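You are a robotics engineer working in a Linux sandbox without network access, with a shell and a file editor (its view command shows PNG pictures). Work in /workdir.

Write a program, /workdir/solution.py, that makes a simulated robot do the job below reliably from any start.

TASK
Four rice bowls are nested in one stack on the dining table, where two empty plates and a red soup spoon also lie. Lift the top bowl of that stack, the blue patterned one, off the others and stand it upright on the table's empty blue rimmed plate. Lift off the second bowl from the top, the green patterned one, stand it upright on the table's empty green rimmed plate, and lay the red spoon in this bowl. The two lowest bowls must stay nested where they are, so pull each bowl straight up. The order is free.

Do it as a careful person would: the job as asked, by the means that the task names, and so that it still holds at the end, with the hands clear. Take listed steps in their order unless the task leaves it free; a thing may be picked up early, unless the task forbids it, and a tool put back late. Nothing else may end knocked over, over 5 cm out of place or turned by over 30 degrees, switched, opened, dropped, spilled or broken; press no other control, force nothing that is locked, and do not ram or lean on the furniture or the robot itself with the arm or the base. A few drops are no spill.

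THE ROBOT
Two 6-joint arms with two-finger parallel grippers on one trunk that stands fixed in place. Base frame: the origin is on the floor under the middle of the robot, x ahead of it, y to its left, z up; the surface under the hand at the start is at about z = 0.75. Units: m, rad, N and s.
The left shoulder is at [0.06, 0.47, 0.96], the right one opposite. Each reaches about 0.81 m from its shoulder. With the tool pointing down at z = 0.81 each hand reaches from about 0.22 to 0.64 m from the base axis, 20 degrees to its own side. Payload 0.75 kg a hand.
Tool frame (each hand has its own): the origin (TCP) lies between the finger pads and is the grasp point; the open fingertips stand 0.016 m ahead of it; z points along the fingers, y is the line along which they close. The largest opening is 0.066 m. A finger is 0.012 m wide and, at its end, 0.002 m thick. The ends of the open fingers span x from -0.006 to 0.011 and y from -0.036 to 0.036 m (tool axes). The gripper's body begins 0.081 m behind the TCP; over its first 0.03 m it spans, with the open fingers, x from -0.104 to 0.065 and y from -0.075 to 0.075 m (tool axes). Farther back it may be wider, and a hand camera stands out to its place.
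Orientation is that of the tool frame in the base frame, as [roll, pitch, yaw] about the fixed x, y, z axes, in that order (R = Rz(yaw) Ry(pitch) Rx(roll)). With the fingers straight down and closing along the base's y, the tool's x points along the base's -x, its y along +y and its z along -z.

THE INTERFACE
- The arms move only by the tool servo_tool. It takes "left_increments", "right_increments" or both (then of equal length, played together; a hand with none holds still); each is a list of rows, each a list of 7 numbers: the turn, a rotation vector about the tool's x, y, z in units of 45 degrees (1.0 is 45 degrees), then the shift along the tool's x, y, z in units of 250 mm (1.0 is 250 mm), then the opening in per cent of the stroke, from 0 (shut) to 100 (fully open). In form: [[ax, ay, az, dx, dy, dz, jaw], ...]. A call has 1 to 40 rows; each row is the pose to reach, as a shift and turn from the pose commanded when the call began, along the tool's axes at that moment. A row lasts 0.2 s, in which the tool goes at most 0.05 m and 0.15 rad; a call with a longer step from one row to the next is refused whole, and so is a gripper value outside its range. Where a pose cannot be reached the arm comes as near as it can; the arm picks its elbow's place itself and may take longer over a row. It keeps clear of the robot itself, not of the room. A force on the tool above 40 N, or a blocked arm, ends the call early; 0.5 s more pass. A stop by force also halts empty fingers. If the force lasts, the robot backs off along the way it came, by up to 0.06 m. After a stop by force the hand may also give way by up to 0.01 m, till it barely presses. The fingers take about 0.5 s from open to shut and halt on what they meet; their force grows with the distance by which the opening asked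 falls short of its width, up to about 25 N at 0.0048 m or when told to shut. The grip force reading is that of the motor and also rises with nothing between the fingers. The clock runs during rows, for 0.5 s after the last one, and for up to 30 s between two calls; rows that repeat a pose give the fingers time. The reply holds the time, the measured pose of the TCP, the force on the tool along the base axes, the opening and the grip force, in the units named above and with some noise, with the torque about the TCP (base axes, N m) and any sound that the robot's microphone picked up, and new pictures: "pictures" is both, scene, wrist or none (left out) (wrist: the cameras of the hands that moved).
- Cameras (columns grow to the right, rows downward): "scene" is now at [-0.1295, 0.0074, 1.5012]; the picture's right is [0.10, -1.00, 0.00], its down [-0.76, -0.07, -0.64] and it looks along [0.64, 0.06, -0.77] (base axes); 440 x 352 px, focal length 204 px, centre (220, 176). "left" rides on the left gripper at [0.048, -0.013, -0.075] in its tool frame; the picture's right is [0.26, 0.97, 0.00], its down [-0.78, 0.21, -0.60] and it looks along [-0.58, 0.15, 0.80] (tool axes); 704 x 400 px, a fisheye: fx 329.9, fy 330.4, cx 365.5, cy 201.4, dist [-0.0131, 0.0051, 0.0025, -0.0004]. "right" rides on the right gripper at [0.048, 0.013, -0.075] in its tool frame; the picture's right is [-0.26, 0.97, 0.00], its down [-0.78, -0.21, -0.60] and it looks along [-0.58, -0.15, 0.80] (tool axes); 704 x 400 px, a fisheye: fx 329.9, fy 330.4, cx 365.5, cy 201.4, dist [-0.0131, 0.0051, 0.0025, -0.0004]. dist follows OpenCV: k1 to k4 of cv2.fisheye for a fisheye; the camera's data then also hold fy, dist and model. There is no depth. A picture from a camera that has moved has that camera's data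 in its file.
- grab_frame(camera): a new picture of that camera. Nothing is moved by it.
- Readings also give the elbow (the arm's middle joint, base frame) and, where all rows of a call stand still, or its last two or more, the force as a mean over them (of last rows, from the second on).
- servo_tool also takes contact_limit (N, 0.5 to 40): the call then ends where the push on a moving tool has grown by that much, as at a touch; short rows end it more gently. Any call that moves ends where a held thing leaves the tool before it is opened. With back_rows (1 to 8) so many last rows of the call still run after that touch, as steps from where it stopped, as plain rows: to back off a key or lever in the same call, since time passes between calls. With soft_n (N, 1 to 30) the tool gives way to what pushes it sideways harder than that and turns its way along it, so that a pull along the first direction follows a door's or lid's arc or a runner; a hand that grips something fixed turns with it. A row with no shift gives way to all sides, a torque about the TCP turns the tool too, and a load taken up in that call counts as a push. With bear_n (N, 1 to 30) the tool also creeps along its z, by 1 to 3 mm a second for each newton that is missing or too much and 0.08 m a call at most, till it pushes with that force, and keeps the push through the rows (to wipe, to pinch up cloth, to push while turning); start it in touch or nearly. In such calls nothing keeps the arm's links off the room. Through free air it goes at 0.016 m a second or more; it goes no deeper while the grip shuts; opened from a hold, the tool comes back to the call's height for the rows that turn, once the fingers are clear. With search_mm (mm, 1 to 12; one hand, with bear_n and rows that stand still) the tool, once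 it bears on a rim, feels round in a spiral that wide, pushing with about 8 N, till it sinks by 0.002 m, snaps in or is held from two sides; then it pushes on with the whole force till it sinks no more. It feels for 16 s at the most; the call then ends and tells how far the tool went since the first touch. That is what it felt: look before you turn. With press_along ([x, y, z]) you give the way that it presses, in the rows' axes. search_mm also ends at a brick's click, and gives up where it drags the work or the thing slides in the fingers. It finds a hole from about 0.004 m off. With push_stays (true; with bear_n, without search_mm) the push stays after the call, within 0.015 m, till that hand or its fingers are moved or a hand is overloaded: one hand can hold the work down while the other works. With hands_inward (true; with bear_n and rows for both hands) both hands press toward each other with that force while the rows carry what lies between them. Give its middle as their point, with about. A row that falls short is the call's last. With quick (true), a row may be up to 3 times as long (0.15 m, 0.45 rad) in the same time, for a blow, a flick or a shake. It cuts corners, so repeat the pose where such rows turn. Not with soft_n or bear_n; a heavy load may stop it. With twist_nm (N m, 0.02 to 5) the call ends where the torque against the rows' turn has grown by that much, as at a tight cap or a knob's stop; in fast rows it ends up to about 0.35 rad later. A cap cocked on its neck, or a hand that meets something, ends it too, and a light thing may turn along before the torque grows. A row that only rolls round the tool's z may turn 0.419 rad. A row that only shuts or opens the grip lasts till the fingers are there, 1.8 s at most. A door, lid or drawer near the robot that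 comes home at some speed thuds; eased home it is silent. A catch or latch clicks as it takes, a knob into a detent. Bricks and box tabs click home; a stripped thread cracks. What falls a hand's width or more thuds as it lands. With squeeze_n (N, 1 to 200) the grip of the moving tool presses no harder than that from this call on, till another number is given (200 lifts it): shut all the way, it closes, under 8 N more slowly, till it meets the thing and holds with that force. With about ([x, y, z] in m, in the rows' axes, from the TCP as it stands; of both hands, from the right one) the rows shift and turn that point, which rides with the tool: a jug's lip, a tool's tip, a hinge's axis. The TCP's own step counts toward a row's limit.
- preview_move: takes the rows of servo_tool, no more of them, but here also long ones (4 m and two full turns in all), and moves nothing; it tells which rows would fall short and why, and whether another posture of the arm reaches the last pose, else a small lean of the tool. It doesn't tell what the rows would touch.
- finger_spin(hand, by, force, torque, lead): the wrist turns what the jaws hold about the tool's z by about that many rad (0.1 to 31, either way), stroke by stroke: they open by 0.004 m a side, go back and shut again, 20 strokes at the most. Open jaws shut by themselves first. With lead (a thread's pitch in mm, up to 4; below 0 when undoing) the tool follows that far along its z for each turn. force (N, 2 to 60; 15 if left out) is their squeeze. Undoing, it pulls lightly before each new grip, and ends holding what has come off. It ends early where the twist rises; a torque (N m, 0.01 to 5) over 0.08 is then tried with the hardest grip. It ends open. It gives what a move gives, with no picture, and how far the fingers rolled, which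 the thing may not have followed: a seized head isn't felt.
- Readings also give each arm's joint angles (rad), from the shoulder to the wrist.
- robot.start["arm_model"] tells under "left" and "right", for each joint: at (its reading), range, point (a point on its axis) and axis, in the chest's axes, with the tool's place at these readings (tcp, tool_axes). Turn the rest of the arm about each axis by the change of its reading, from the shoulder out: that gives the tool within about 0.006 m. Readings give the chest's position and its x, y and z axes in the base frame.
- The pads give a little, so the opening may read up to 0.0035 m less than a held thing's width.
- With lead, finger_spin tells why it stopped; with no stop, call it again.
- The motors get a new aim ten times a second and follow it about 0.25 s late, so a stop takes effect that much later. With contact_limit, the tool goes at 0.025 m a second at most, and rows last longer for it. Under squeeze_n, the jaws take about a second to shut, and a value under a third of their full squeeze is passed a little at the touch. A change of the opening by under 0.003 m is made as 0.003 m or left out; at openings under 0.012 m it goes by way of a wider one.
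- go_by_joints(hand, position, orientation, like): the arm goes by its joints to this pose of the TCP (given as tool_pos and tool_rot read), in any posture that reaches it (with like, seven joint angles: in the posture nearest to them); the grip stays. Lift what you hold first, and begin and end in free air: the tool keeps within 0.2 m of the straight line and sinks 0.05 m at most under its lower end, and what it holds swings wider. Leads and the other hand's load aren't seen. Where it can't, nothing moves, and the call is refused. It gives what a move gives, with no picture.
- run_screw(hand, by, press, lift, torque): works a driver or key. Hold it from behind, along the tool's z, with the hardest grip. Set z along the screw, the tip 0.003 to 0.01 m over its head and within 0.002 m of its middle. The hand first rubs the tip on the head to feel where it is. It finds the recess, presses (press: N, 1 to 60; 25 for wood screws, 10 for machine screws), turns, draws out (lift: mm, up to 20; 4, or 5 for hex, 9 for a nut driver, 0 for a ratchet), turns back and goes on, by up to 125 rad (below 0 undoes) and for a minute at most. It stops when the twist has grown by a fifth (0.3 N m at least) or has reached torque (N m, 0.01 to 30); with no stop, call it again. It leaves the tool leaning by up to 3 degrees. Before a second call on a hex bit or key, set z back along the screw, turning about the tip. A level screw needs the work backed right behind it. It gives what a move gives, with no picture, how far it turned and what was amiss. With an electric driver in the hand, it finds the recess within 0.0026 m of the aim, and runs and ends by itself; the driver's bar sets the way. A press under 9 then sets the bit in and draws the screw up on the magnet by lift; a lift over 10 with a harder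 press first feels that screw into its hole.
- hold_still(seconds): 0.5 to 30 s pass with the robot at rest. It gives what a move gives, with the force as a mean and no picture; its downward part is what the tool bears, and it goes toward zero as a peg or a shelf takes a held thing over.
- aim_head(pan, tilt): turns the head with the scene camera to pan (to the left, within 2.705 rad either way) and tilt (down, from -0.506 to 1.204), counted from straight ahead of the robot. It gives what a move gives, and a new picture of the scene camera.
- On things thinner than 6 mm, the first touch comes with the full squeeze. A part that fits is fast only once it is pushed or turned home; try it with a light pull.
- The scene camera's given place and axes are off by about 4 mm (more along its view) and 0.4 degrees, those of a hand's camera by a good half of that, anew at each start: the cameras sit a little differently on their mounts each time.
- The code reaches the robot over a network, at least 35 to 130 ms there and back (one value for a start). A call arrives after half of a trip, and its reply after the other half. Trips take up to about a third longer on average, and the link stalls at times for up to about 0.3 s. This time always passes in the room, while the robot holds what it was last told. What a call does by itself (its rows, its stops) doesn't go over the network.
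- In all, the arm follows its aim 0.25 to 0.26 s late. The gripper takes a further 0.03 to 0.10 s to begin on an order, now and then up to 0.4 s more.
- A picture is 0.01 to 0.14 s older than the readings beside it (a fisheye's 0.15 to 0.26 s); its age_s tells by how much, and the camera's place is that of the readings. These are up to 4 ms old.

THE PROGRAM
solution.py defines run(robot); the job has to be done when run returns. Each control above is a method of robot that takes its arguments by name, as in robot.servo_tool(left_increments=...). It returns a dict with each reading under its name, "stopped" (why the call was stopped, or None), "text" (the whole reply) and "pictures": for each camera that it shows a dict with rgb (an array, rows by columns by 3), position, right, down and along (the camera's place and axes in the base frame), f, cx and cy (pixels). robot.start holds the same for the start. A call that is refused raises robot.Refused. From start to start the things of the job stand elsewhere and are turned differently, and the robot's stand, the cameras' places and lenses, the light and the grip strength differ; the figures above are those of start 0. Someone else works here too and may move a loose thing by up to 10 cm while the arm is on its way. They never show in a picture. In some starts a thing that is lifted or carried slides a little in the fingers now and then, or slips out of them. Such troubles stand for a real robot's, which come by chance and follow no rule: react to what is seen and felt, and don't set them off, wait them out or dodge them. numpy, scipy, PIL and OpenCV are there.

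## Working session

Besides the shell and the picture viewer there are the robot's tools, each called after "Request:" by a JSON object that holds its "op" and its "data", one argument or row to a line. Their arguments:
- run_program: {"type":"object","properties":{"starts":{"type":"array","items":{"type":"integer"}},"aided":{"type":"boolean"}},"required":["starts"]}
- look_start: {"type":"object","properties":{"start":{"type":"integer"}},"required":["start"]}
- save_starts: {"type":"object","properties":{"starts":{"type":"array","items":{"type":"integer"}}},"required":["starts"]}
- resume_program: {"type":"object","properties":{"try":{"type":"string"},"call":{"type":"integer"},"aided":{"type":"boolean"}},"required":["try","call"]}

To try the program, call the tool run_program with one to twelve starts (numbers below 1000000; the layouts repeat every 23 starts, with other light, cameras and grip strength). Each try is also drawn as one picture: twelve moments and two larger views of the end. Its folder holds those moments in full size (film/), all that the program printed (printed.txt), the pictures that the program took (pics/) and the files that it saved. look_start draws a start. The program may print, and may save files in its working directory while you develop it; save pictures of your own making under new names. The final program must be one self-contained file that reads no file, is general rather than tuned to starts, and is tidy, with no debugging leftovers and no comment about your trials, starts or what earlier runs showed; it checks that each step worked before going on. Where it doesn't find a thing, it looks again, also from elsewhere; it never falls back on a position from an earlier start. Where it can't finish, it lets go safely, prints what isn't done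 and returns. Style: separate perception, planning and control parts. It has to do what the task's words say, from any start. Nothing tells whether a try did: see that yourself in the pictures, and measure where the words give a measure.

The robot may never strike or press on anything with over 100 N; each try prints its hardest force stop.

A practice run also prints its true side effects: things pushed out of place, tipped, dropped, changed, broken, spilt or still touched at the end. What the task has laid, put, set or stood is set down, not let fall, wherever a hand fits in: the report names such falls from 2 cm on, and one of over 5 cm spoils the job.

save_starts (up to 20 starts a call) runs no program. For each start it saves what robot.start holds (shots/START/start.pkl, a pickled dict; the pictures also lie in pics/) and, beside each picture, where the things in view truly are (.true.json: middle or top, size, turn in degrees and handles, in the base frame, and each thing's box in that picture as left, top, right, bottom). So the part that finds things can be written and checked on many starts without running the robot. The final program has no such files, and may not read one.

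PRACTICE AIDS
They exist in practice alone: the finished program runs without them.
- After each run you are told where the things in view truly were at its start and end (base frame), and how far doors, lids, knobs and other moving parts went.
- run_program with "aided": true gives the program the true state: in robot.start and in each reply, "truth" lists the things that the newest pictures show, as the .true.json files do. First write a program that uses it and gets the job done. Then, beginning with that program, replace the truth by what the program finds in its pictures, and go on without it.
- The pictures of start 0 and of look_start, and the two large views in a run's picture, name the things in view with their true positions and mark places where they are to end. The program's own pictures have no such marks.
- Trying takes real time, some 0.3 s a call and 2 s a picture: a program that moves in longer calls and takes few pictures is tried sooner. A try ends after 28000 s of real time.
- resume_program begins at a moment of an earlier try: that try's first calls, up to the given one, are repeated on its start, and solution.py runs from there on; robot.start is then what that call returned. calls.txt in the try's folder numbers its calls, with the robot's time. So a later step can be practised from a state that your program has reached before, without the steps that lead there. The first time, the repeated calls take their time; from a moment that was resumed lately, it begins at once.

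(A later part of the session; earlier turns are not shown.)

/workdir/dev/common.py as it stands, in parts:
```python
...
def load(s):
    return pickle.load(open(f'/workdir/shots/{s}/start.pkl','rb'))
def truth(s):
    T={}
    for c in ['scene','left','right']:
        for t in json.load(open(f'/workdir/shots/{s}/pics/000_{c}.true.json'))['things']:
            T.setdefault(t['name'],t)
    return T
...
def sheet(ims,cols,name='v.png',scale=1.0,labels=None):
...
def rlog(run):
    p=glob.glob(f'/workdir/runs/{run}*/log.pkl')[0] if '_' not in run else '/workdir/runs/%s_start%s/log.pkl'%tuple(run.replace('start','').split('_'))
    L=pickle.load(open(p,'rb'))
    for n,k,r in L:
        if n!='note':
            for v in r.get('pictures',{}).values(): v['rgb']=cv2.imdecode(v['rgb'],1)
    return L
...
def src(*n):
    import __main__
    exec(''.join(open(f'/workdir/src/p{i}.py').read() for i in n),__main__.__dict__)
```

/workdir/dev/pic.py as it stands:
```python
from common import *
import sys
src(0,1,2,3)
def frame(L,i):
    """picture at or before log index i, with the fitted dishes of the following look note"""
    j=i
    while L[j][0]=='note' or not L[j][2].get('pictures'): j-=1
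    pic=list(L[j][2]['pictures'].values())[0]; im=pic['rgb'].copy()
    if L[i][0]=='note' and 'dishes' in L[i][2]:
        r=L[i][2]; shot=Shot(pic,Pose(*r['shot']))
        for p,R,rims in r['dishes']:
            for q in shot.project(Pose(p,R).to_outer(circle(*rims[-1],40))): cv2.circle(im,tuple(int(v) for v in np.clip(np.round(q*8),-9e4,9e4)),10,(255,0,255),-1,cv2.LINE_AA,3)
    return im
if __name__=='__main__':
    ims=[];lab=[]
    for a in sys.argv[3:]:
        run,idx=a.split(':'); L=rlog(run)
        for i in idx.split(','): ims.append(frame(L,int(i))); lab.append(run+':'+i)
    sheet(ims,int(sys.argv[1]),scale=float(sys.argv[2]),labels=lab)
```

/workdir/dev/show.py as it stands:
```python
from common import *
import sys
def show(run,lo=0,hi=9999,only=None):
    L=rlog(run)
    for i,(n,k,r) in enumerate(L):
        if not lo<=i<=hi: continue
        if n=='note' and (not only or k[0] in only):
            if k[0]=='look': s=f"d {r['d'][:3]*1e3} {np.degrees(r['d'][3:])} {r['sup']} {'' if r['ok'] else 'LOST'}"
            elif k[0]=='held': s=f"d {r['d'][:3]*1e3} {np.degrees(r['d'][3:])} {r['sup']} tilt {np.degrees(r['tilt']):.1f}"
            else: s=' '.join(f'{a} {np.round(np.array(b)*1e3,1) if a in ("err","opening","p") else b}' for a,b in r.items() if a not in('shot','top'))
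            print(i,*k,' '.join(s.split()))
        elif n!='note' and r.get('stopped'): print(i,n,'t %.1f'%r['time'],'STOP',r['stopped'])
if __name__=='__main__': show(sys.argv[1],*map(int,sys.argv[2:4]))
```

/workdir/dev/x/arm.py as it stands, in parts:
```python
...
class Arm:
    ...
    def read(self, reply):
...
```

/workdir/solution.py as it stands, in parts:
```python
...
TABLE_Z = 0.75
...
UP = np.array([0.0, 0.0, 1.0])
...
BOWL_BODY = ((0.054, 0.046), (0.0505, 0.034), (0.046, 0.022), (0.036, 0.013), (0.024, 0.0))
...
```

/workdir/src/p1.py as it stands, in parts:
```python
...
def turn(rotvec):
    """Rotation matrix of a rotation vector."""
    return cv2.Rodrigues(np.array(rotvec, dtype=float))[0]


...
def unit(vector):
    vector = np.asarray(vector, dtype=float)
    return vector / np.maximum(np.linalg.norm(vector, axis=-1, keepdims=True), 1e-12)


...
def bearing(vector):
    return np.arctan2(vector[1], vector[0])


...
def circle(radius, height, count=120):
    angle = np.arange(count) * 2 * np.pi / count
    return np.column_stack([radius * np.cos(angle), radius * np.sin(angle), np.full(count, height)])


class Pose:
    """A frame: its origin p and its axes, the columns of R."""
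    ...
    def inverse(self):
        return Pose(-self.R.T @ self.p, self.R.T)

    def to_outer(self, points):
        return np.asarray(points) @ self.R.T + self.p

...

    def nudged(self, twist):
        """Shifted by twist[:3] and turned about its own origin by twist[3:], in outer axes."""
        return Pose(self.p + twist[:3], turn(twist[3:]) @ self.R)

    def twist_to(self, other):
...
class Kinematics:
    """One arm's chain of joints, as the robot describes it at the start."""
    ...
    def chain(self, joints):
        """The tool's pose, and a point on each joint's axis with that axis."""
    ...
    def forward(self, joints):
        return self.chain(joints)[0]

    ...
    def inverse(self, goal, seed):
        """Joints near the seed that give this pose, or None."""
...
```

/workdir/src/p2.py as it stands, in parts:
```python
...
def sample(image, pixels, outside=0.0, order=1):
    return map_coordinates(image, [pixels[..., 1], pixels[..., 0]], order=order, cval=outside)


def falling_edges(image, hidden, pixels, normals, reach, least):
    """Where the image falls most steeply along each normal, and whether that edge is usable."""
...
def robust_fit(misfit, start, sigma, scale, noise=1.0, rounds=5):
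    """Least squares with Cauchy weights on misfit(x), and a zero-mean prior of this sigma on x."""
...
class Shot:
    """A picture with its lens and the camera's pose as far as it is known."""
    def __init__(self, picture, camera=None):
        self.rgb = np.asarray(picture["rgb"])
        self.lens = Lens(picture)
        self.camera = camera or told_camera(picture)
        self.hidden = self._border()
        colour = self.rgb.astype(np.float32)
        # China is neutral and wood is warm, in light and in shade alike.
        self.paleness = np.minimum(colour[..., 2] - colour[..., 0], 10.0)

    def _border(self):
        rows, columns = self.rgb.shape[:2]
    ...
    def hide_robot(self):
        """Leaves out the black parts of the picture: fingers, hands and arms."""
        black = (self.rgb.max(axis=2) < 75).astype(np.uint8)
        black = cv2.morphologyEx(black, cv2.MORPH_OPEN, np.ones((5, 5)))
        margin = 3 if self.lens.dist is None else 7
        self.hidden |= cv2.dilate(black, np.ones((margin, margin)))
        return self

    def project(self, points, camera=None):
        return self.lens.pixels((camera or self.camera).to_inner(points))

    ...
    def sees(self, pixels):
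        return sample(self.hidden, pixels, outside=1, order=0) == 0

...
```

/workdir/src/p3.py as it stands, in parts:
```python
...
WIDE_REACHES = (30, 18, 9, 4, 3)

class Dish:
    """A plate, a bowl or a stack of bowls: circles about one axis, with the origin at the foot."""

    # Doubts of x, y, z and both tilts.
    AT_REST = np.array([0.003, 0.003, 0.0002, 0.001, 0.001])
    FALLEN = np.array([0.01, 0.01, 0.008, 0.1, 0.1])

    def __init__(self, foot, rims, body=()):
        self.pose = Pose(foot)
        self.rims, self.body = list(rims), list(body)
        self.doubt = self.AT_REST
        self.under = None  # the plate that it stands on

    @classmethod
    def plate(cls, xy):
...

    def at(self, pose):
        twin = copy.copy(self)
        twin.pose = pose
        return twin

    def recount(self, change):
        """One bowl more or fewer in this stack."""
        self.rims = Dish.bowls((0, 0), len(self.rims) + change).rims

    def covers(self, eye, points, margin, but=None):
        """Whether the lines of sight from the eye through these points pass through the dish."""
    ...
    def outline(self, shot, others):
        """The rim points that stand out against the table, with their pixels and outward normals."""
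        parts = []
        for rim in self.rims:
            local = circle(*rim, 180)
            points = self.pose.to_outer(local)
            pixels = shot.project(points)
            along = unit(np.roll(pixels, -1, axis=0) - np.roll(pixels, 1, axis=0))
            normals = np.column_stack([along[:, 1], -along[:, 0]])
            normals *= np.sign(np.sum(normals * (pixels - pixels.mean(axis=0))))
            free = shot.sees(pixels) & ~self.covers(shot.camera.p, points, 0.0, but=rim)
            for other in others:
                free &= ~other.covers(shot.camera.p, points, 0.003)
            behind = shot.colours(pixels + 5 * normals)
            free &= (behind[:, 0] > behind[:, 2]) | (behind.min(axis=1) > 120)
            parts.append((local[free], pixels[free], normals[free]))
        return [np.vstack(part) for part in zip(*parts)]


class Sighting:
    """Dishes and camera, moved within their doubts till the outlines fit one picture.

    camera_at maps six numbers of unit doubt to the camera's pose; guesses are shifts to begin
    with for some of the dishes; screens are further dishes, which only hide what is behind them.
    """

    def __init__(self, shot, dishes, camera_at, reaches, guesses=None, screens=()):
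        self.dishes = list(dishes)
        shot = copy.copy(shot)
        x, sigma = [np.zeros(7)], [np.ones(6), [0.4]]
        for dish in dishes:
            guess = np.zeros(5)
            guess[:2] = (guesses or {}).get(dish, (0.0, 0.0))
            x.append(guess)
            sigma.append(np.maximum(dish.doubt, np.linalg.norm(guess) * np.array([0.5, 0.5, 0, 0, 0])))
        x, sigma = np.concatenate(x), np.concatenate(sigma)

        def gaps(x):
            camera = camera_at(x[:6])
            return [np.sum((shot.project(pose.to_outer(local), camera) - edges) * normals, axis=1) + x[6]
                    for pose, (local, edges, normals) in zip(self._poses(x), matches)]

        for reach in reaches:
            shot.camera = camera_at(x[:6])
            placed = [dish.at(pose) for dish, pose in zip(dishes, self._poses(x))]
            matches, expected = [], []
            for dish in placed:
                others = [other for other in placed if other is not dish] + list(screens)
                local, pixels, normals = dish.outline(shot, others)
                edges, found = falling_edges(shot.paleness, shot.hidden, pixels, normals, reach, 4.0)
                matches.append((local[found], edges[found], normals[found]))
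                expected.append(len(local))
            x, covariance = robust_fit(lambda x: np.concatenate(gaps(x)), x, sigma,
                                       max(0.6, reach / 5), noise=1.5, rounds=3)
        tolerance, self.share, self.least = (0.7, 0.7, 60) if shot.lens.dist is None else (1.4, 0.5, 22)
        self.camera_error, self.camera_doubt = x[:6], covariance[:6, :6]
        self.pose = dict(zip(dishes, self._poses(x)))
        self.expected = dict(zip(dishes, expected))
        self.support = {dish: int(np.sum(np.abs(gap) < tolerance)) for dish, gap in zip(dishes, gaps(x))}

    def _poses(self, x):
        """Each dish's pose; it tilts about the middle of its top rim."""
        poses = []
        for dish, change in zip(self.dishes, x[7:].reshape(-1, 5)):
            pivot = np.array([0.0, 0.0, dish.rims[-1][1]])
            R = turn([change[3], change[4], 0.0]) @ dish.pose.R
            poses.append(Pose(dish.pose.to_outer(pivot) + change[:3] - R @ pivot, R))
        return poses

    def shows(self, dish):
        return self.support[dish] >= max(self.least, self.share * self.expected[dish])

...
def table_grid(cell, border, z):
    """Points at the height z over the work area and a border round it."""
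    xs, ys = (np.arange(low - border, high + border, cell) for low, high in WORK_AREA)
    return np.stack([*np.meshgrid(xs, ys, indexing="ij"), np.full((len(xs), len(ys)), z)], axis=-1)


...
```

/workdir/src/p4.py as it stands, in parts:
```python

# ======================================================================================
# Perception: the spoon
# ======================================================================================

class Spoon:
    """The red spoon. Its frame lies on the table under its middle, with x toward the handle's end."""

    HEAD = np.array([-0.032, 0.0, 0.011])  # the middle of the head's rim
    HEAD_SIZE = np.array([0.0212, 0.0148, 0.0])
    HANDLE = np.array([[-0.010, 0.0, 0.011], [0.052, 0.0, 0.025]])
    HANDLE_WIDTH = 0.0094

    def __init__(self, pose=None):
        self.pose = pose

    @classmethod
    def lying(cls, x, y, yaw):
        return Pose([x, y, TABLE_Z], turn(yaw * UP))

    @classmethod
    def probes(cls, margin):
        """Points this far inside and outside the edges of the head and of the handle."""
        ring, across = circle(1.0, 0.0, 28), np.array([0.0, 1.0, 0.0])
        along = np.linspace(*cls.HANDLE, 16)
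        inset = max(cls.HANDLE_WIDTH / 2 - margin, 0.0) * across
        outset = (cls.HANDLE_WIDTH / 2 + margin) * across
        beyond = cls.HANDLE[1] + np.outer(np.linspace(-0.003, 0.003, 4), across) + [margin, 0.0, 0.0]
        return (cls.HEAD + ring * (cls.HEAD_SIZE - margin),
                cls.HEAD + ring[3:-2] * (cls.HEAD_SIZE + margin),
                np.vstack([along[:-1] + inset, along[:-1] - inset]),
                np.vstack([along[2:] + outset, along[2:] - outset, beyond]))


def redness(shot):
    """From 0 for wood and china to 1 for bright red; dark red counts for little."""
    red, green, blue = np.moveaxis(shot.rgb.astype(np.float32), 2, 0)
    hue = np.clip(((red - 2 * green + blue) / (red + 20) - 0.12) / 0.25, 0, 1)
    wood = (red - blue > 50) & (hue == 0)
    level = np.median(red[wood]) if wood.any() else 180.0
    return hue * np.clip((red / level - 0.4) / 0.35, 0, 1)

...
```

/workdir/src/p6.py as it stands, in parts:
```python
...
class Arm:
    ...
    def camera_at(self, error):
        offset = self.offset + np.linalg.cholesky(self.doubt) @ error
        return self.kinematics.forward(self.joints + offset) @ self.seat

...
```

```bash
cd /workdir; cp -r src dev/src_ctx3; python3 - <<'E'
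s=open('src/p2.py').read()
s=s.replace("""        self.paleness = np.minimum(colour[..., 2] - colour[..., 0], 10.0)
""","""        self.paleness = np.minimum(colour[..., 2] - colour[..., 0], 10.0)
        self.redness = colour @ np.float32([1, -2, 1])
""")
open('src/p2.py','w').write(s)

s=open('src/p3.py').read()
s=s.replace("""    # Doubts of x, y, z and both tilts.
    AT_REST = np.array([0.003, 0.003, 0.0002, 0.001, 0.001])
    FALLEN = np.array([0.01, 0.01, 0.008, 0.1, 0.1])
""","""    # Doubts of the shifts along x, y and z and of the turns about them.
    AT_REST = np.array([0.003, 0.003, 0.0, 0.0, 0.0, 0.0])
    FALLEN = np.array([0.01, 0.01, 0.008, 0.1, 0.1, 0.0])
""")
s=s.replace('''        """The rim points that stand out against the table, with their pixels and outward normals."""''','''        """The rim points that stand out against the table, with their pixels and outward normals."""''')
s=s.replace('''        return [np.vstack(part) for part in zip(*parts)]

''','''        return [np.vstack(part) for part in zip(*parts)]

    @staticmethod
    def contrast(shot):
        return shot.paleness

''')
a=s.index('class Sighting'); b=s.index('    def shows(self, dish)')
s=s[:a]+'''class Sighting:
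    """Things and camera, moved within their doubts till the outlines fit one picture.

    camera_at maps six numbers of unit doubt to the camera's pose; guesses are level shifts to
    begin with for some of the things; screens are dishes that only hide what is behind them.
    """

    def __init__(self, shot, things, camera_at, reaches, guesses=None, screens=()):
        shot = copy.copy(shot)
        twists = np.array([np.pad((guesses or {}).get(thing, (0.0, 0.0)), (0, 4)) for thing in things])
        doubts = np.maximum([thing.doubt for thing in things], np.abs(twists))
        free = doubts > 0
        x = np.concatenate([np.zeros(7), twists[free]])
        sigma = np.concatenate([np.ones(6), [0.4], doubts[free]])

        def poses(x):
            twists[free] = x[7:]
            return [thing.pose.nudged(twist, about=thing.top) for thing, twist in zip(things, twists)]

        def gaps(x):
            camera = camera_at(x[:6])
            return [np.sum((shot.project(pose.to_outer(local), camera) - edges) * normals, axis=1) + x[6]
                    for pose, (local, edges, normals) in zip(poses(x), matches)]

        for reach in reaches:
            shot.camera = camera_at(x[:6])
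            placed = [thing.at(pose) for thing, pose in zip(things, poses(x))]
            matches, expected = [], []
            for thing in placed:
                others = [other for other in placed if other is not thing] + list(screens)
                local, pixels, normals = thing.outline(shot, others)
                edges, found = falling_edges(thing.contrast(shot), shot.hidden, pixels, normals, reach, 4.0)
                matches.append((local[found], edges[found], normals[found]))
                expected.append(len(local))
            x, covariance = robust_fit(lambda x: np.concatenate(gaps(x)), x, sigma,
                                       max(0.6, reach / 5), noise=1.5, rounds=3)
        tolerance, self.share, self.least = (0.7, 0.7, 60) if shot.lens.dist is None else (1.4, 0.5, 22)
        self.camera_error, self.camera_doubt = x[:6], covariance[:6, :6]
        self.pose = dict(zip(things, poses(x)))
        self.expected = dict(zip(things, expected))
        self.support = {thing: int(np.sum(np.abs(gap) < tolerance)) for thing, gap in zip(things, gaps(x))}
        self.gaps = gaps(x); self.matches = matches  #D

'''+s[b:]
s=s.replace('''            along = unit(np.roll(pixels, -1, axis=0) - np.roll(pixels, 1, axis=0))
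            normals = np.column_stack([along[:, 1], -along[:, 0]])
            normals *= np.sign(np.sum(normals * (pixels - pixels.mean(axis=0))))
''','''            normals = outward_normals(pixels)
''')
s=s.replace('''class Dish:
    """A plate, a bowl or a stack of bowls: circles about one axis, with the origin at the foot."""
''','''def outward_normals(pixels):
    """Unit normals of a closed outline."""
    along = unit(np.roll(pixels, -1, axis=0) - np.roll(pixels, 1, axis=0))
    normals = np.column_stack([along[:, 1], -along[:, 0]])
    return normals * np.sign(np.sum(normals * (pixels - pixels.mean(axis=0))))


class Thing:
    """Something on the table, with a pose and an outline that can be fitted to pictures."""

    def __init__(self, pose):
        self.pose = pose

    def at(self, pose):
        twin = copy.copy(self)
        twin.pose = pose
        return twin


class Dish(Thing):
    """A plate, a bowl or a stack of bowls: circles about one axis, with the origin at the foot."""
''')
s=s.replace('''        self.pose = Pose(foot)
''','''        super().__init__(Pose(foot))
''')
s=s.replace('''    def at(self, pose):
        twin = copy.copy(self)
        twin.pose = pose
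        return twin

    def recount''','''    def recount''')
open('src/p3.py','w').write(s)

s=open('src/p1.py').read()
s=s.replace('''    def nudged(self, twist):
        """Shifted by twist[:3] and turned about its own origin by twist[3:], in outer axes."""
        return Pose(self.p + twist[:3], turn(twist[3:]) @ self.R)
''','''    def nudged(self, twist, about=None):
        """Turned by twist[3:], about a point or its own origin, and shifted by twist[:3], in outer axes."""
        R, about = turn(twist[3:]), self.p if about is None else about
        return Pose(about + R @ (self.p - about) + twist[:3], R @ self.R)
''')
open('src/p1.py','w').write(s)

open('src/p4.py','w').write('''

# ======================================================================================
# Perception: the spoon
# ======================================================================================

class Spoon(Thing):
    """The red spoon. Its frame lies on the table under its middle, with x toward the handle's end."""

    HEAD = np.array([-0.032, 0.0, 0.011])  # the middle of the head's rim
    HEAD_SIZE = np.array([0.0212, 0.0148, 0.0])
    HANDLE = np.array([[-0.010, 0.0, 0.011], [0.052, 0.0, 0.025]])
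    HANDLE_WIDTH = 0.0094
    doubt = np.array([0.01, 0.01, 0.0, 0.0, 0.0, 0.15])

    @property
    def top(self):
        return self.pose.to_outer(self.HANDLE[0])

    @classmethod
    def contour(cls, margin=0.0):
        """A closed line round head and handle, this far outside their edges."""
        side = (cls.HANDLE_WIDTH / 2 + margin) * np.array([0.0, 1.0, 0.0])
        along = np.linspace(*cls.HANDLE, 26)[1:]
        end = cls.HANDLE[1] + [margin, 0.0, 0.0] + np.outer(np.linspace(-0.6, 0.6, 5), side)
        head = cls.HEAD + circle(1.0, 0.0, 48)[4:-3] * (cls.HEAD_SIZE + [margin, margin, 0.0])
        return np.vstack([head, along - side, end, along[::-1] + side])

    def in_view(self, shot, local, others):
        """The pixels of these points of the spoon, and which of them are in view."""
        points = self.pose.to_outer(local)
        pixels = shot.project(points)
        free = shot.sees(pixels)
        for other in others:
            free &= ~other.covers(shot.camera.p, points, 0.001)
        return pixels, free

    def outline(self, shot, others):
        local = self.contour()
        pixels, free = self.in_view(shot, local, others)
        return local[free], pixels[free], outward_normals(pixels)[free]

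    @staticmethod
    def contrast(shot):
        return shot.redness


def bright_red(shot):
    """From 0 for wood and china to 1 for bright red; dark red counts for little."""
    red, blue = shot.rgb[..., 0].astype(np.float32), shot.rgb[..., 2]
    hue = np.clip((shot.redness / (red + 20) - 0.12) / 0.25, 0, 1)
    wood = (red - blue > 50) & (hue == 0)
    level = np.median(red[wood]) if wood.any() else 180.0
    return hue * np.clip((red / level - 0.4) / 0.35, 0, 1)


def red_spots(shot, red, count):
    """Places on the table where something red is as large as the spoon's head."""
    cell = 0.003
    grid = table_grid(cell, 0.04, TABLE_Z + Spoon.HEAD[2])
    flat = sample(red, shot.project(grid))
    score = cv2.GaussianBlur(flat, (0, 0), 0.007 / cell) - cv2.GaussianBlur(flat, (0, 0), 0.02 / cell)
    peaks = (score == cv2.dilate(score, np.ones((9, 9)))) & (score > 0.1)
    return grid[peaks][np.argsort(-score[peaks])[:count]]


def find_spoon(shot, camera_at, screens, last=None):
    """The spoon on the table with the sighting that shows it, or None.

    Near the pose where it was last seen, less of it has to be in view than elsewhere.
    """
    red = bright_red(shot)
    inside, outside = Spoon.contour(-0.004), Spoon.contour(0.007)

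    def likeness(spoon):
        pixels, free = spoon.in_view(shot, np.vstack([inside, outside]), screens)
        return ((sample(red, pixels) - 0.3) * free) @ np.repeat([1, -1], len(inside)) / len(inside)

    searches = []
    if last is not None:
        steps = np.linspace(-0.018, 0.018, 7)
        searches.append((35, [last @ Pose([along, across, 0.0]) for along in steps[::2] for across in steps]))
    for spot in red_spots(shot, red, 6):
        turns = [turn(yaw * UP) for yaw in np.arange(0, 2 * np.pi, 0.12)]
        searches.append((60, [Pose(spot - R @ Spoon.HEAD, R) for R in turns]))
    for least, poses in searches:
        spoon = max(map(Spoon, poses), key=likeness)
        if likeness(spoon) > 0.25:
            seen = Sighting(shot, [spoon], camera_at, WIDE_REACHES[1:], screens=screens)
            if seen.support[spoon] >= max(least, 0.65 * seen.expected[spoon]):
                find_spoon.last = (round(likeness(spoon), 2), seen.support[spoon], seen.expected[spoon])  #D
                return spoon.at(seen.pose[spoon]), seen
    find_spoon.last = None  #D
    return None


def red_area_in(shot, bowl):
    """How much red is seen through the bowl's mouth, in square metres of that mouth."""
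    cell = 0.002
    offsets = np.mgrid[-0.05:0.05:cell, -0.05:0.05:cell].reshape(2, -1).T
    offsets = offsets[np.linalg.norm(offsets, axis=1) < 0.05]
    pixels = shot.project(bowl.top + np.pad(offsets, ((0, 0), (0, 1))))
    return float(np.sum(sample(bright_red(shot), pixels) > 0.3)) * cell ** 2
''')
E
cat > dev/b12.py <<'E'
from common import *
import sys,time
src(0,1,2,3,4)
def dishes_of(r):
    D=[]
    for p,R,rims in r['dishes']:
        d=Dish(p,rims,BOWL_BODY if rims[0][0]<0.07 else ()); d.pose=Pose(p,R); D.append(d)
    return D
def cam_model(L,i,deg=0.7):
    """camera_at for the look note at index i"""
    side=L[i][1][1]; lk=L[i][2]; K=Kinematics(L[0][2],side)
    j=i
    while L[j][0]!='servo_tool': j-=1
    q=K.inverse(Pose(*lk['hand']),np.array(L[j][2][side+'_joint angles'])[K.moving]); seat=Pose(*lk['hand']).inverse()@Pose(*lk['shot'])
    return lambda e: K.forward(q+np.radians(deg)*e)@seat
if __name__=='__main__':
  G=[]
  for run in sys.argv[1:]:
    L=rlog(run); last=None; print(run)
    for i,(n,k,r) in enumerate(L):
        if n!='note':
            for t in r.get('truth') or []:
                if t['name'].startswith('melamine'): tr=t
        elif k[0]=='spoon' and L[i+1][0]=='note':
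            lk=L[i+1][2]; pic=list(L[i-1][2]['pictures'].values())[0]
            shot=Shot(pic,Pose(*lk['shot'])).hide_robot(); t0=time.time(); cam=cam_model(L,i+1)
            f=find_spoon(shot,cam,[d for d in dishes_of(lk) if d.body],last)
            if f is None: print(' ',i,'none'); continue
            sp,seen=f; last=p=sp.pose; c=cam(seen.camera_error)
            print(' ',i,find_spoon.last,(p.p[:2]-tr['centre'][:2])*1e3, round(np.degrees(bearing(p.R[:,0]))-tr['yaw']),'cam z %.3f d'%c.p[2],(c.p-shot.camera.p)*1e3,'rms %.2f'%np.sqrt(np.median(seen.gaps[0]**2)),'%.2fs'%(time.time()-t0))
E
cd dev; OMP_NUM_THREADS=1 python3 b12.py 023_0 023_7 023_9
```

```text
023_0
  102 (np.float64(0.93), 90, 96) [-8.4  6.2] 0 cam z 1.022 d [0.  0.7 0.5] rms 0.47 0.06s
  139 none
  143 none
  147 none
023_7
  87 (np.float64(0.89), 88, 96) [-11.8  21.7] 0 cam z 1.009 d [ 0.5  0.9 -1.6] rms 0.37 0.06s
  94 (np.float64(0.97), 82, 84) [-17.5  -1.6] 1 cam z 0.919 d [ -2.6   1.4 -10.3] rms 0.36 0.05s
  98 none
  104 (np.float64(0.89), 79, 88) [-6.2 12.2] 2 cam z 1.030 d [-0.2  0.7  1.7] rms 0.37 0.07s
  110 none
  114 none
  121 (np.float64(0.91), 72, 87) [-11.8   7.2] 3 cam z 1.024 d [-0.6  0.9  0.2] rms 0.33 0.05s
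  127 none
  131 none
  135 none
  142 (np.float64(0.84), 77, 87) [-14.7   0.5] 4 cam z 1.020 d [ 0.  -0.1 -1.2] rms 0.26 0.05s
  148 (np.float64(0.83), 63, 96) [-6.5  6.6] -2 cam z 0.942 d [-0.9  0.7 -4.2] rms 0.75 0.05s
  152 none
  159 (np.float64(0.71), 73, 84) [-12.9   3.3] 4 cam z 1.019 d [-0.  -0.1 -0.6] rms 0.29 0.05s
  166 none
  170 none
  177 (np.float64(0.9), 76, 85) [-9.1 12.9] 3 cam z 1.023 d [-0.1  0.6  1.8] rms 0.38 0.05s
  183 (np.float64(0.77), 65, 96) [-6.7  2. ] -3 cam z 0.936 d [-2.4 -1.2 -5.4] rms 0.81 0.05s
  187 none
023_9
  102 (np.float64(0.74), 69, 70) [-11.2  -1.7] 0 cam z 1.019 d [ 0.4  0.9 -4.2] rms 0.29 0.06s
  108 (np.float64(0.99), 94, 96) [-3.  -6.7] -1 cam z 1.016 d [ 0.1  0.5 -2.4] rms 0.22 0.05s
  115 (np.float64(0.61), 66, 96) [-6.1  1.8] -1 cam z 0.933 d [-1.1  1.3 -8.1] rms 0.90 0.05s
  119 none
  125 (np.float64(0.94), 84, 96) [-7.5 -6.2] -1 cam z 1.027 d [ 0.2  0.5 -1.3] rms 0.26 0.06s
  130 (np.float64(0.65), 48, 73) [-3.3 -2.1] 1 cam z 0.977 d [ 0.4  0.6 -2.2] rms 0.87 0.05s
  136 (np.float64(0.93), 80, 95) [-6.4 -5.3] -1 cam z 1.025 d [-0.6 -0.5 -0.9] rms 0.28 0.05s
  141 none
  147 (np.float64(0.9), 80, 95) [-3.  -2.3] -1 cam z 1.022 d [ 0.5  0.6 -0.8] rms 0.25 0.05s
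  152 none
  158 (np.float64(0.89), 78, 96) [-4.4 -6.1] 0 cam z 1.023 d [-0.8 -0.7  0. ] rms 0.23 0.05s
  163 none
  169 (np.float64(0.88), 79, 95) [-3.5 -1.8] -1 cam z 1.025 d [-0.1  0.5 -0.7] rms 0.24 0.05s
  174 none
```

```bash
cd /workdir/dev; cat > b13.py <<'E'
from common import *
import sys,time
src(0,1,2,3,4)
from b12 import cam_model
ims=[];lab=[]
for a in sys.argv[1:]:
    run,idx=a.split(':'); L=rlog(run)
    for i in map(int,idx.split(',')):
        for n,k,r in L[:i]:
            if n!='note':
                for t in r.get('truth') or []:
                    if t['name'].startswith('melamine'): tr=t
        lk=L[i+1][2]; pic=list(L[i-1][2]['pictures'].values())[0]
        shot=Shot(pic,Pose(*lk['shot'])).hide_robot(); cam=cam_model(L,i+1)
        sp=Spoon(Pose([*tr['centre'][:2],TABLE_Z],turn(np.radians(tr['yaw'])*UP)))
        seen=Sighting(shot,[sp],cam,WIDE_REACHES); P=seen.pose[sp]; shot.camera=cam(seen.camera_error)
        px=shot.project(P.to_outer(sp.contour())); lo=np.maximum(px.min(0)-15,0).astype(int); hi=(px.max(0)+15).astype(int); S=min(440/(hi-lo)[0],600/(hi-lo)[1])
        im=cv2.resize(pic['rgb'][lo[1]:hi[1],lo[0]:hi[0]],None,fx=S,fy=S,interpolation=cv2.INTER_CUBIC)
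        for u in (px-lo+.5)*S-.5: cv2.circle(im,tuple(int(v) for v in np.round(u*8)),12,(0,255,0),-1,cv2.LINE_AA,3)
        ims+=[im]; lab+=[f'{run}:{i} {seen.support[sp]}/{seen.expected[sp]}']
sheet(ims,4,labels=lab)
E
sed -i 's/^src(0,1,2,3,4)$/if __name__=="__main__": src(0,1,2,3,4)\nelse:\n    import __main__; globals().update({k:v for k,v in __main__.__dict__.items() if not k.startswith("__")})/' b12.py
OMP_NUM_THREADS=1 python3 b13.py 023_7:135,170 023_0:143,147
```

```text
(no output)
```

View /workdir/dev/v.png

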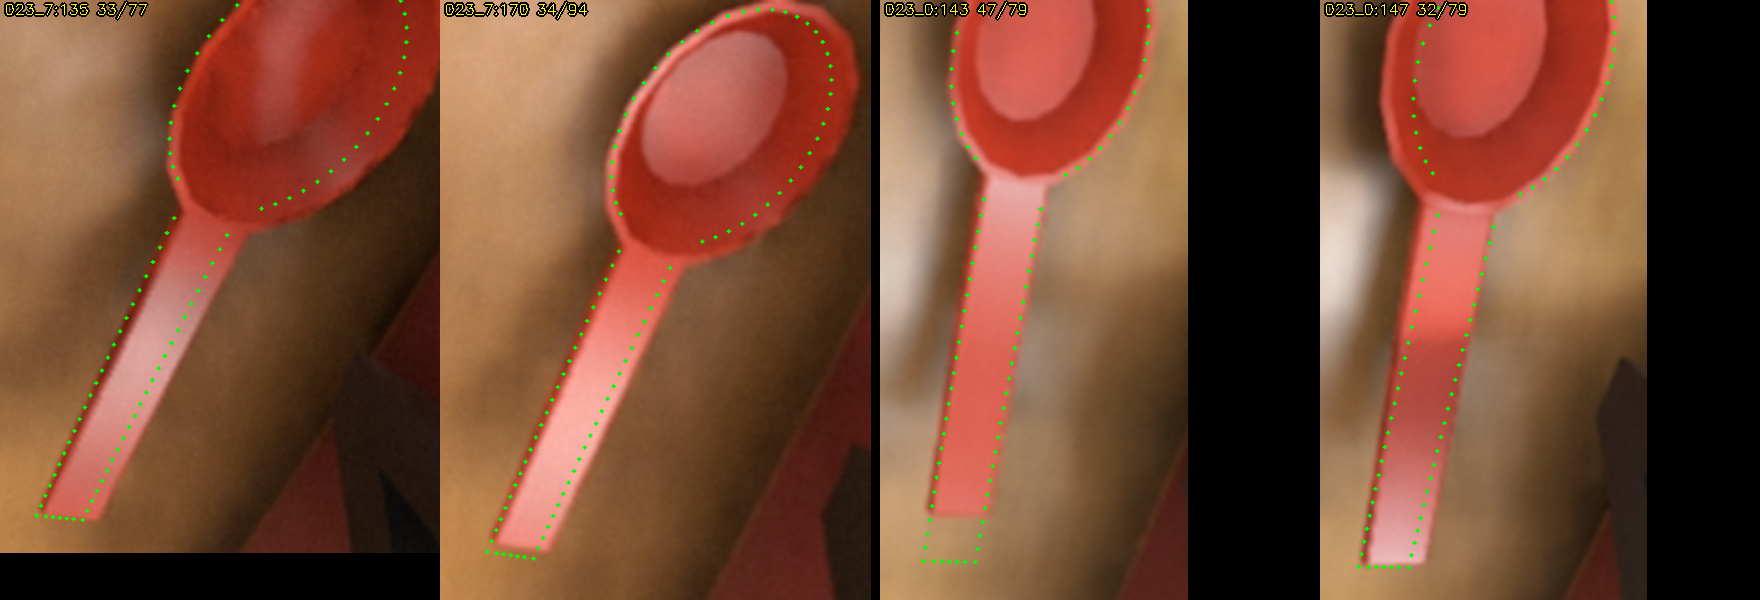

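```bash
cd /workdir/dev; cat > b14.py <<'E'
from common import *
import sys,time
src(0,1,2,3,4)
from b12 import cam_model,dishes_of
from scipy.optimize import least_squares
np.set_printoptions(precision=2,suppress=True,linewidth=200)
def setshape(s):
    Spoon.HEAD=np.array([s[0],0,s[1]]); Spoon.HEAD_SIZE=np.array([s[2],s[3],0]); Spoon.HANDLE=np.array([[s[0]+s[2],0,s[4]],[s[5],0,s[6]]]); Spoon.HANDLE_WIDTH=s[7]
shape=np.array([-.032,.012,.0212,.0148,.011,.052,.022,.0098]); setshape(shape)
V=[]
for run in ('023_0','023_7','023_9','021_13','021_8','017_2','017_3','020_10'):
    L=rlog(run); T=truth(int(run.split('_')[1])); tr=T['melamine soup spoon']; cnt=0
    for i,(n,k,r) in enumerate(L):
        if n!='note':
            for t in r.get('truth') or []:
                if t['name'].startswith('melamine'): tr=t
        elif k[0]=='look' and 'hand' in r:
            if tr.get('tilt',0)>2 or tr['centre'][2]>0.765: continue
            j=i
            while L[j][0]=='note': j-=1
            shot=Shot(list(L[j][2]['pictures'].values())[0],Pose(*r['shot'])).hide_robot()
            sp=Spoon(Pose([*tr['centre'][:2],TABLE_Z],turn(np.radians(tr['yaw'])*UP))); D=dishes_of(r); scr=[d for d in D if d.body]
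            if sp.in_view(shot,sp.contour(),scr)[1].mean()<.7: continue
            isspoon=L[i-1][0]=='note' and L[i-1][1][0]=='spoon'
            cnt+=1
            if not isspoon and cnt%3: continue
            V.append(dict(tag=f'{run}:{i}',shot=shot,sp=sp,scr=scr,cam=cam_model(L,i,0.8 if isspoon else 0.3),x=np.zeros(9)))
print(len(V))
def pose(v,x): return v['sp'].pose.nudged(np.array([x[6]*.006,x[7]*.006,0,0,0,x[8]*.04]))
def res(v,x):
    c=v['cam'](x[:6]); return np.sum((v['shot'].project(pose(v,x).to_outer(Spoon.contour()[v['idx']]),c)-v['e'])*v['n'],axis=1)
for reach in (22,16,12,9,6,4,3,3):
    A=np.zeros((8,8)); b=np.zeros(8); keep=[]; sc=max(.7,reach/3)
    for v in V:
        v['shot'].camera=v['cam'](v['x'][:6]); sp=v['sp'].at(pose(v,v['x'])); px,free=sp.in_view(v['shot'],sp.contour(),v['scr']); n=outward_normals(px)
        e,f=falling_edges(v['shot'].redness,v['shot'].hidden,px,n,reach,4.); f&=free; v.update(idx=np.nonzero(f)[0],e=e[f],n=n[f])
        v['x'],_=robust_fit(lambda x:res(v,x),v['x'],np.ones(9),sc,1.5,3)
        r=res(v,v['x']); v['ok']=np.sum(abs(r)<1.4); v['r']=r
        J=np.column_stack([(res(v,v['x']+1e-3*d)-r)/1e-3 for d in np.eye(9)]); S=[]
        for d in np.eye(8): setshape(shape+1e-5*d); S.append((res(v,v['x'])-r)/1e-5)
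        setshape(shape); S=np.column_stack(S); w=1/(1+(r/sc)**2)/2.25
        H=J.T@(J*w[:,None])+np.eye(9); B=J.T@(S*w[:,None]); g=J.T@(w*r)+v['x']
        A+=S.T@(S*w[:,None])-B.T@np.linalg.solve(H,B); b+=S.T@(w*r)-B.T@np.linalg.solve(H,g)
    P=np.eye(8)/.004**2; shape=shape-np.linalg.solve(A+P,b); setshape(shape)
    print(reach,shape*1e3,np.sqrt(np.diag(np.linalg.inv(A+P)))*1e3,sum(v['ok'] for v in V))
print(' '.join(f"{v['tag']}:{v['ok']}/{len(v['r'])},{(v['cam'](v['x'][:6]).p-v['cam'](np.zeros(6)).p)[2]*1e3:.0f}" for v in V))
E
OMP_NUM_THREADS=1 python3 b14.py
```

```text
45
22 [-32.86  12.27  23.62  16.34  11.2   48.72  25.66  12.43] [1.29 1.41 0.16 0.1  1.41 1.28 1.37 0.07] 2152
16 [-32.89  11.34  24.37  16.9   10.42  50.43  24.82  12.6 ] [1.3  1.41 0.17 0.1  1.41 1.25 1.34 0.08] 3706
12 [-32.74  10.98  24.4   16.96  10.24  50.75  24.63  12.63] [1.3  1.41 0.17 0.1  1.41 1.25 1.34 0.08] 3753
9 [-32.7   10.91  24.42  16.98  10.14  50.88  24.59  12.65] [1.3  1.41 0.17 0.1  1.4  1.25 1.34 0.08] 3788
6 [-32.67  10.9   24.42  16.98  10.11  50.97  24.57  12.65] [1.3  1.41 0.17 0.1  1.41 1.25 1.34 0.08] 3781
4 [-32.65  10.9   24.42  16.99  10.1   51.05  24.57  12.67] [1.3  1.41 0.17 0.1  1.41 1.25 1.34 0.08] 3779
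3 [-32.66  10.89  24.42  16.99  10.08  51.1   24.57  12.68] [1.31 1.41 0.17 0.11 1.41 1.26 1.34 0.08] 3775
3 [-32.67  10.86  24.42  17.    10.05  51.08  24.57  12.68] [1.31 1.41 0.17 0.11 1.41 1.26 1.34 0.08] 3774
023_0:16:94/95,1 023_0:29:85/85,0 023_0:54:95/96,1 023_0:69:95/96,1 023_0:78:74/75,1 023_0:103:96/96,2 023_0:106:95/96,1 023_0:115:82/82,-0 023_0:140:82/82,-1 023_0:144:76/77,-2 023_0:148:71/72,-3 023_7:51:95/96,-0 023_7:88:95/96,3 023_7:95:86/87,3 023_7:99:78/78,1 023_7:105:83/84,2 023_7:111:81/81,-2 023_7:115:74/75,-3 023_7:122:83/84,2 023_7:128:96/96,-2 023_7:132:75/78,-3 023_7:136:64/65,-4 023_7:143:83/84,3 023_7:149:95/96,-3 023_7:153:78/79,-4 023_7:160:81/82,2 023_7:167:95/96,-4 023_7:171:80/81,-4 023_7:178:81/82,2 023_7:184:95/96,-4 023_7:188:83/84,-4 023_9:51:96/96,1 023_9:103:69/69,-1 023_9:109:96/96,-0 023_9:116:93/96,1 023_9:126:91/91,-0 023_9:131:67/69,2 023_9:137:86/87,0 023_9:142:74/75,0 023_9:148:87/87,-0 023_9:153:70/70,-0 023_9:159:85/86,1 023_9:164:73/74,-1 023_9:170:87/88,0 023_9:175:74/75,-1
```

```bash
cd /workdir; python3 - <<'E'
s=open('src/p4.py').read()
s=s.replace("[-0.032, 0.0, 0.011])  #","[-0.0325, 0.0, 0.011])  #").replace("[0.0212, 0.0148, 0.0]","[0.0243, 0.0169, 0.0]").replace("[[-0.010, 0.0, 0.011], [0.052, 0.0, 0.025]]","[[-0.008, 0.0, 0.010], [0.051, 0.0, 0.0246]]").replace("0.0094","0.0126")
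s=s.replace("Spoon.contour(-0.004), Spoon.contour(0.007)","Spoon.contour(-0.005), Spoon.contour(0.006)")
open('src/p4.py','w').write(s)
E
cd dev; OMP_NUM_THREADS=1 python3 b12.py 023_0 023_7 023_9 | cut -c1-110 | sed 's/np.float64//' | awk 'NR%2==1 || /none/'; cat b9.py; python3 - <<'E'
from common import *
src(0,1)
np.set_printoptions(precision=3,suppress=True)
K=Kinematics(load(0),'left'); print(K.limits.T)
for e in (0,.2,.4,.5,.6,.7,.8,.9,1.0,1.2,1.5):
    t,p,a=K.chain([0,.8,e,0,1,0]); w=t.p-t.R[:,2]*np.dot(t.p-p[4],t.R[:,2])
    print(e,'%.3f'%np.linalg.norm(w-K.shoulder),'%.4f'%np.dot(t.p-p[4],t.R[:,2]),w-p[4],K.shoulder)
E
```

```text
023_0
  139 ((0.76), 82, 82) [-4.5  1.2] -1 cam z 0.967 d [-0.7 -1.2 -1.3] rms 0.22 0.05s
  147 ((0.73), 71, 72) [-3.3 -0.1] -1 cam z 0.865 d [-1.  -1.  -3.6] rms 0.18 0.05s
  87 ((0.87), 95, 96) [-2.6 11.8] 1 cam z 1.013 d [0.4 0.9 2.5] rms 0.14 0.05s
  98 ((0.9), 78, 79) [-11.1   3.6] 1 cam z 0.870 d [-0.8  0.5 -0.2] rms 0.14 0.06s
  110 ((0.79), 81, 81) [-4.2  0.1] -1 cam z 0.944 d [-1.2 -1.6 -2.5] rms 0.17 0.04s
  121 ((0.82), 83, 84) [-4.1 10.8] 2 cam z 1.026 d [0.3 0.1 2.4] rms 0.16 0.04s
  131 ((0.8), 75, 79) [-3.3 -2. ] -1 cam z 0.885 d [-0.9 -0.2 -2.6] rms 0.15 0.04s
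  142 ((0.85), 83, 84) [-6.  11.7] 3 cam z 1.024 d [-0.2  0.4  2.6] rms 0.19 0.04s
  152 ((0.75), 78, 80) [-2.1 -2.9] -1 cam z 0.883 d [-0.7  0.7 -3.9] rms 0.15 0.04s
  166 ((0.78), 95, 96) [-3.2 -1.5] -2 cam z 0.941 d [-0.5 -0.3 -3.8] rms 0.11 0.04s
  177 ((0.79), 80, 82) [-6.9 11.8] 3 cam z 1.024 d [-0.   0.3  2.3] rms 0.15 0.04s
  187 ((0.76), 83, 85) [-3.  -4.1] -2 cam z 0.884 d [-1.  -0.6 -4.1] rms 0.15 0.04s
  102 ((0.68), 69, 71) [-3.6 -9.5] 1 cam z 1.022 d [ 0.5  1.1 -0.5] rms 0.15 0.05s
  115 ((0.61), 93, 96) [ 0.5 -6.2] -1 cam z 0.941 d [ 0.8  1.  -0.1] rms 0.25 0.04s
  119 none
  125 ((0.41), 90, 94) [-10.5 -21.9] -2 cam z 1.027 d [-2.4 -4.7 -0.6] rms 0.17 0.04s
  136 ((0.89), 87, 87) [-4.5 -9.3] -1 cam z 1.026 d [-0.6 -0.8 -0.4] rms 0.13 0.04s
  147 ((0.91), 87, 88) [-4.4 -7.7] -1 cam z 1.022 d [-0.6 -0.7 -0.6] rms 0.13 0.04s
  158 ((0.92), 86, 88) [-2.5 -8.4] -1 cam z 1.024 d [-0.4 -0.5  0.3] rms 0.19 0.04s
  169 ((0.91), 86, 89) [-3.1 -7.7] -1 cam z 1.025 d [-0.6 -0.6 -0.2] rms 0.19 0.04s
from common import *
import time
src(0,1,2,3,4,5,6)
st=load(0)
class Rb: start=st
A={s:Arm(Rb,s) for s in('left','right')}
K=A['left'].kinematics
for P in (Pose([.42,.06,.84],np.diag([-1.,1,-1])),Pose([.42,.06,.84],turn([0,0,.5])@np.diag([-1.,1,-1])),Pose([.3,.3,.84],np.diag([-1.,1,-1]))): print(np.round(K.inverse(P,K.home),2).tolist(),round(-bearing(P.p-K.shoulder),2),round(bearing(-P.R[:,0]),2))
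T=truth(0); print({n:(t.get('centre'),t.get('size'),t.get('yaw')) for n,t in T.items() if 'stove' in n or 'pot' in n})
def truegap(hand,c):
    g=9
    for back in (0,.03,.06,.1):
        h=backed_off(hand,back); P=np.vstack([h.to_outer(HAND_BODY),h.to_outer(HAND_BODY-[0,0,.03]),h.to_outer(FINGERS)])-[c[0],c[1],0]
        def box(lo,hi): return np.linalg.norm(np.maximum(np.maximum(np.array(lo)-P,P-np.array(hi)),0),axis=1).min()
        g=min(g,box([.2,-.195,.75],[.5,.135,.82]),box([.178,-.17,.77],[.2,-.08,.815]),box([.195,-.022,.903],[.3,.042,.922]),np.maximum(np.hypot(P[:,0]-.33,P[:,1]-.01)-.097,P[:,2]-.93).min())
    return g
if __name__=='__main__':
  for s in range(23):
    T=truth(s); sp=T['melamine soup spoon']; c=T['blue flower rice bowl']['centre']; spoon=Spoon.lying(*sp['centre'][:2],np.radians(sp['yaw']))
    stack=Dish.bowls(c,2); gp=Dish.plate(T['green rimmed side plate']['centre']); bp=Dish.plate(T['blue rimmed side plate']['centre'])
    gb=Dish.bowls(gp.top,1,.7555); bb=Dish.bowls(bp.top,2,.7555); out=[]; t=time.time()
    for side,bowl,D in (('left',gb,[stack,gp,bp,gb,bb]),('right',stack,[stack,gp,bp,bb])):
        r=plan_spoon_grasp(A[side],spoon,bowl,D)
        if r is None: out.append(side[0]+' none'); continue
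        cost,h,held=r; lay=plan_laying(A[side],h,held,bowl,D)
        askew=np.degrees(bearing((h@held).R[:,0])-bearing(spoon.R[:,0])+np.pi)%360-180
        out.append('%s c%.2f lean%.0f roll%.0f askew%.0f gap%.0f stove%.0f swing%.0f laylean%.0f'%(side[0],cost,np.degrees(np.arccos(-h.R[2,2])),np.degrees(np.arcsin(h.R[2,1])),askew,1e3*clearance(h.to_outer(np.vstack([HAND_BODY,FINGERS])),D),1e3*truegap(h,c),np.degrees(np.linalg.norm(h.twist_to(lay)[3:])),np.degrees(np.arccos(-lay.R[2,2]))))
    print(s,' | '.join(out),'%.1fs'%(time.time()-t))
[[-3.054 -1.815  0.035 -3.054 -1.833 -3.054]
 [ 3.054  1.222  3.107  3.054  2.199  3.054]]
0 0.603 0.1997 [-0. -0. -0.] [0.06 0.47 0.96]
0.2 0.606 0.1997 [-0. -0. -0.] [0.06 0.47 0.96]
0.4 0.603 0.1997 [-0. -0. -0.] [0.06 0.47 0.96]
0.5 0.599 0.1997 [-0. -0. -0.] [0.06 0.47 0.96]
0.6 0.593 0.1997 [-0. -0. -0.] [0.06 0.47 0.96]
0.7 0.587 0.1997 [-0. -0. -0.] [0.06 0.47 0.96]
0.8 0.578 0.1997 [-0. -0. -0.] [0.06 0.47 0.96]
0.9 0.569 0.1997 [-0. -0. -0.] [0.06 0.47 0.96]
1.0 0.557 0.1997 [-0. -0. -0.] [0.06 0.47 0.96]
1.2 0.531 0.1997 [-0. -0. -0.] [0.06 0.47 0.96]
1.5 0.482 0.1997 [-0. -0.  0.] [0.06 0.47 0.96]
```

```bash
cd /workdir/dev; python3 show.py 023_0 148 190; python3 - <<'E'
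from common import *
L=rlog('023_0'); print([i for i,(n,k,r) in enumerate(L) if n=='note' and k[0] in('look','lay') and 150<i<190])
E
```

```text
148 look left d [0. 0. 0.] [0. 0. 0.] [(0, 0), (0, 1), (12, 18), (0, 0), (0, 0)]
151 spoon at err [-0.1 2.5 -5.5]
154 spoon shut err [-0.9 3.3 -2.8] opening 10.1
159 look left d [0. 0. 0.] [0. 0. 0.] [(17, 22), (13, 31), (0, 7), (0, 4), (27, 64)] LOST
160 search 
163 look left d [ 3.4 -3.4 3.1] [-0.5 -0.6 -0.1] [(85, 85), (28, 29), (0, 0), (0, 0), (0, 0)] LOST
167 look left d [-1.7 -0.3 -1.1] [-0.1 0.4 0.5] [(4, 34), (25, 27), (4, 4), (1, 4), (57, 81)]
170 look left d [-1.1 -0.2 -0. ] [-0.1 0.1 0.2] [(4, 42), (6, 12), (2, 5), (59, 68), (68, 71)]
172 lay err [3. 1.1 3.5]
179 look left d [-0.8 -2.9 1.7] [-0. -0.2 -0.2] [(40, 40), (0, 0), (94, 95), (0, 0), (66, 66)]
180 red area area 1496
185 look right d [ 2.8 -3.9 -2. ] [-0.5 -0.1 -0. ] [(30, 31), (45, 45), (0, 0), (57, 62), (0, 0)]
188 look right d [-0.1 -0.3 1. ] [ 0. -0.1 0. ] [(38, 38), (43, 43), (0, 0), (60, 61), (0, 0)]
[159, 163, 167, 170, 172, 179, 185, 188]
```

```bash
cd /workdir/dev; python3 pic.py 2 1.0 023_0:159,167,170,173
```

```text
(no output)
```

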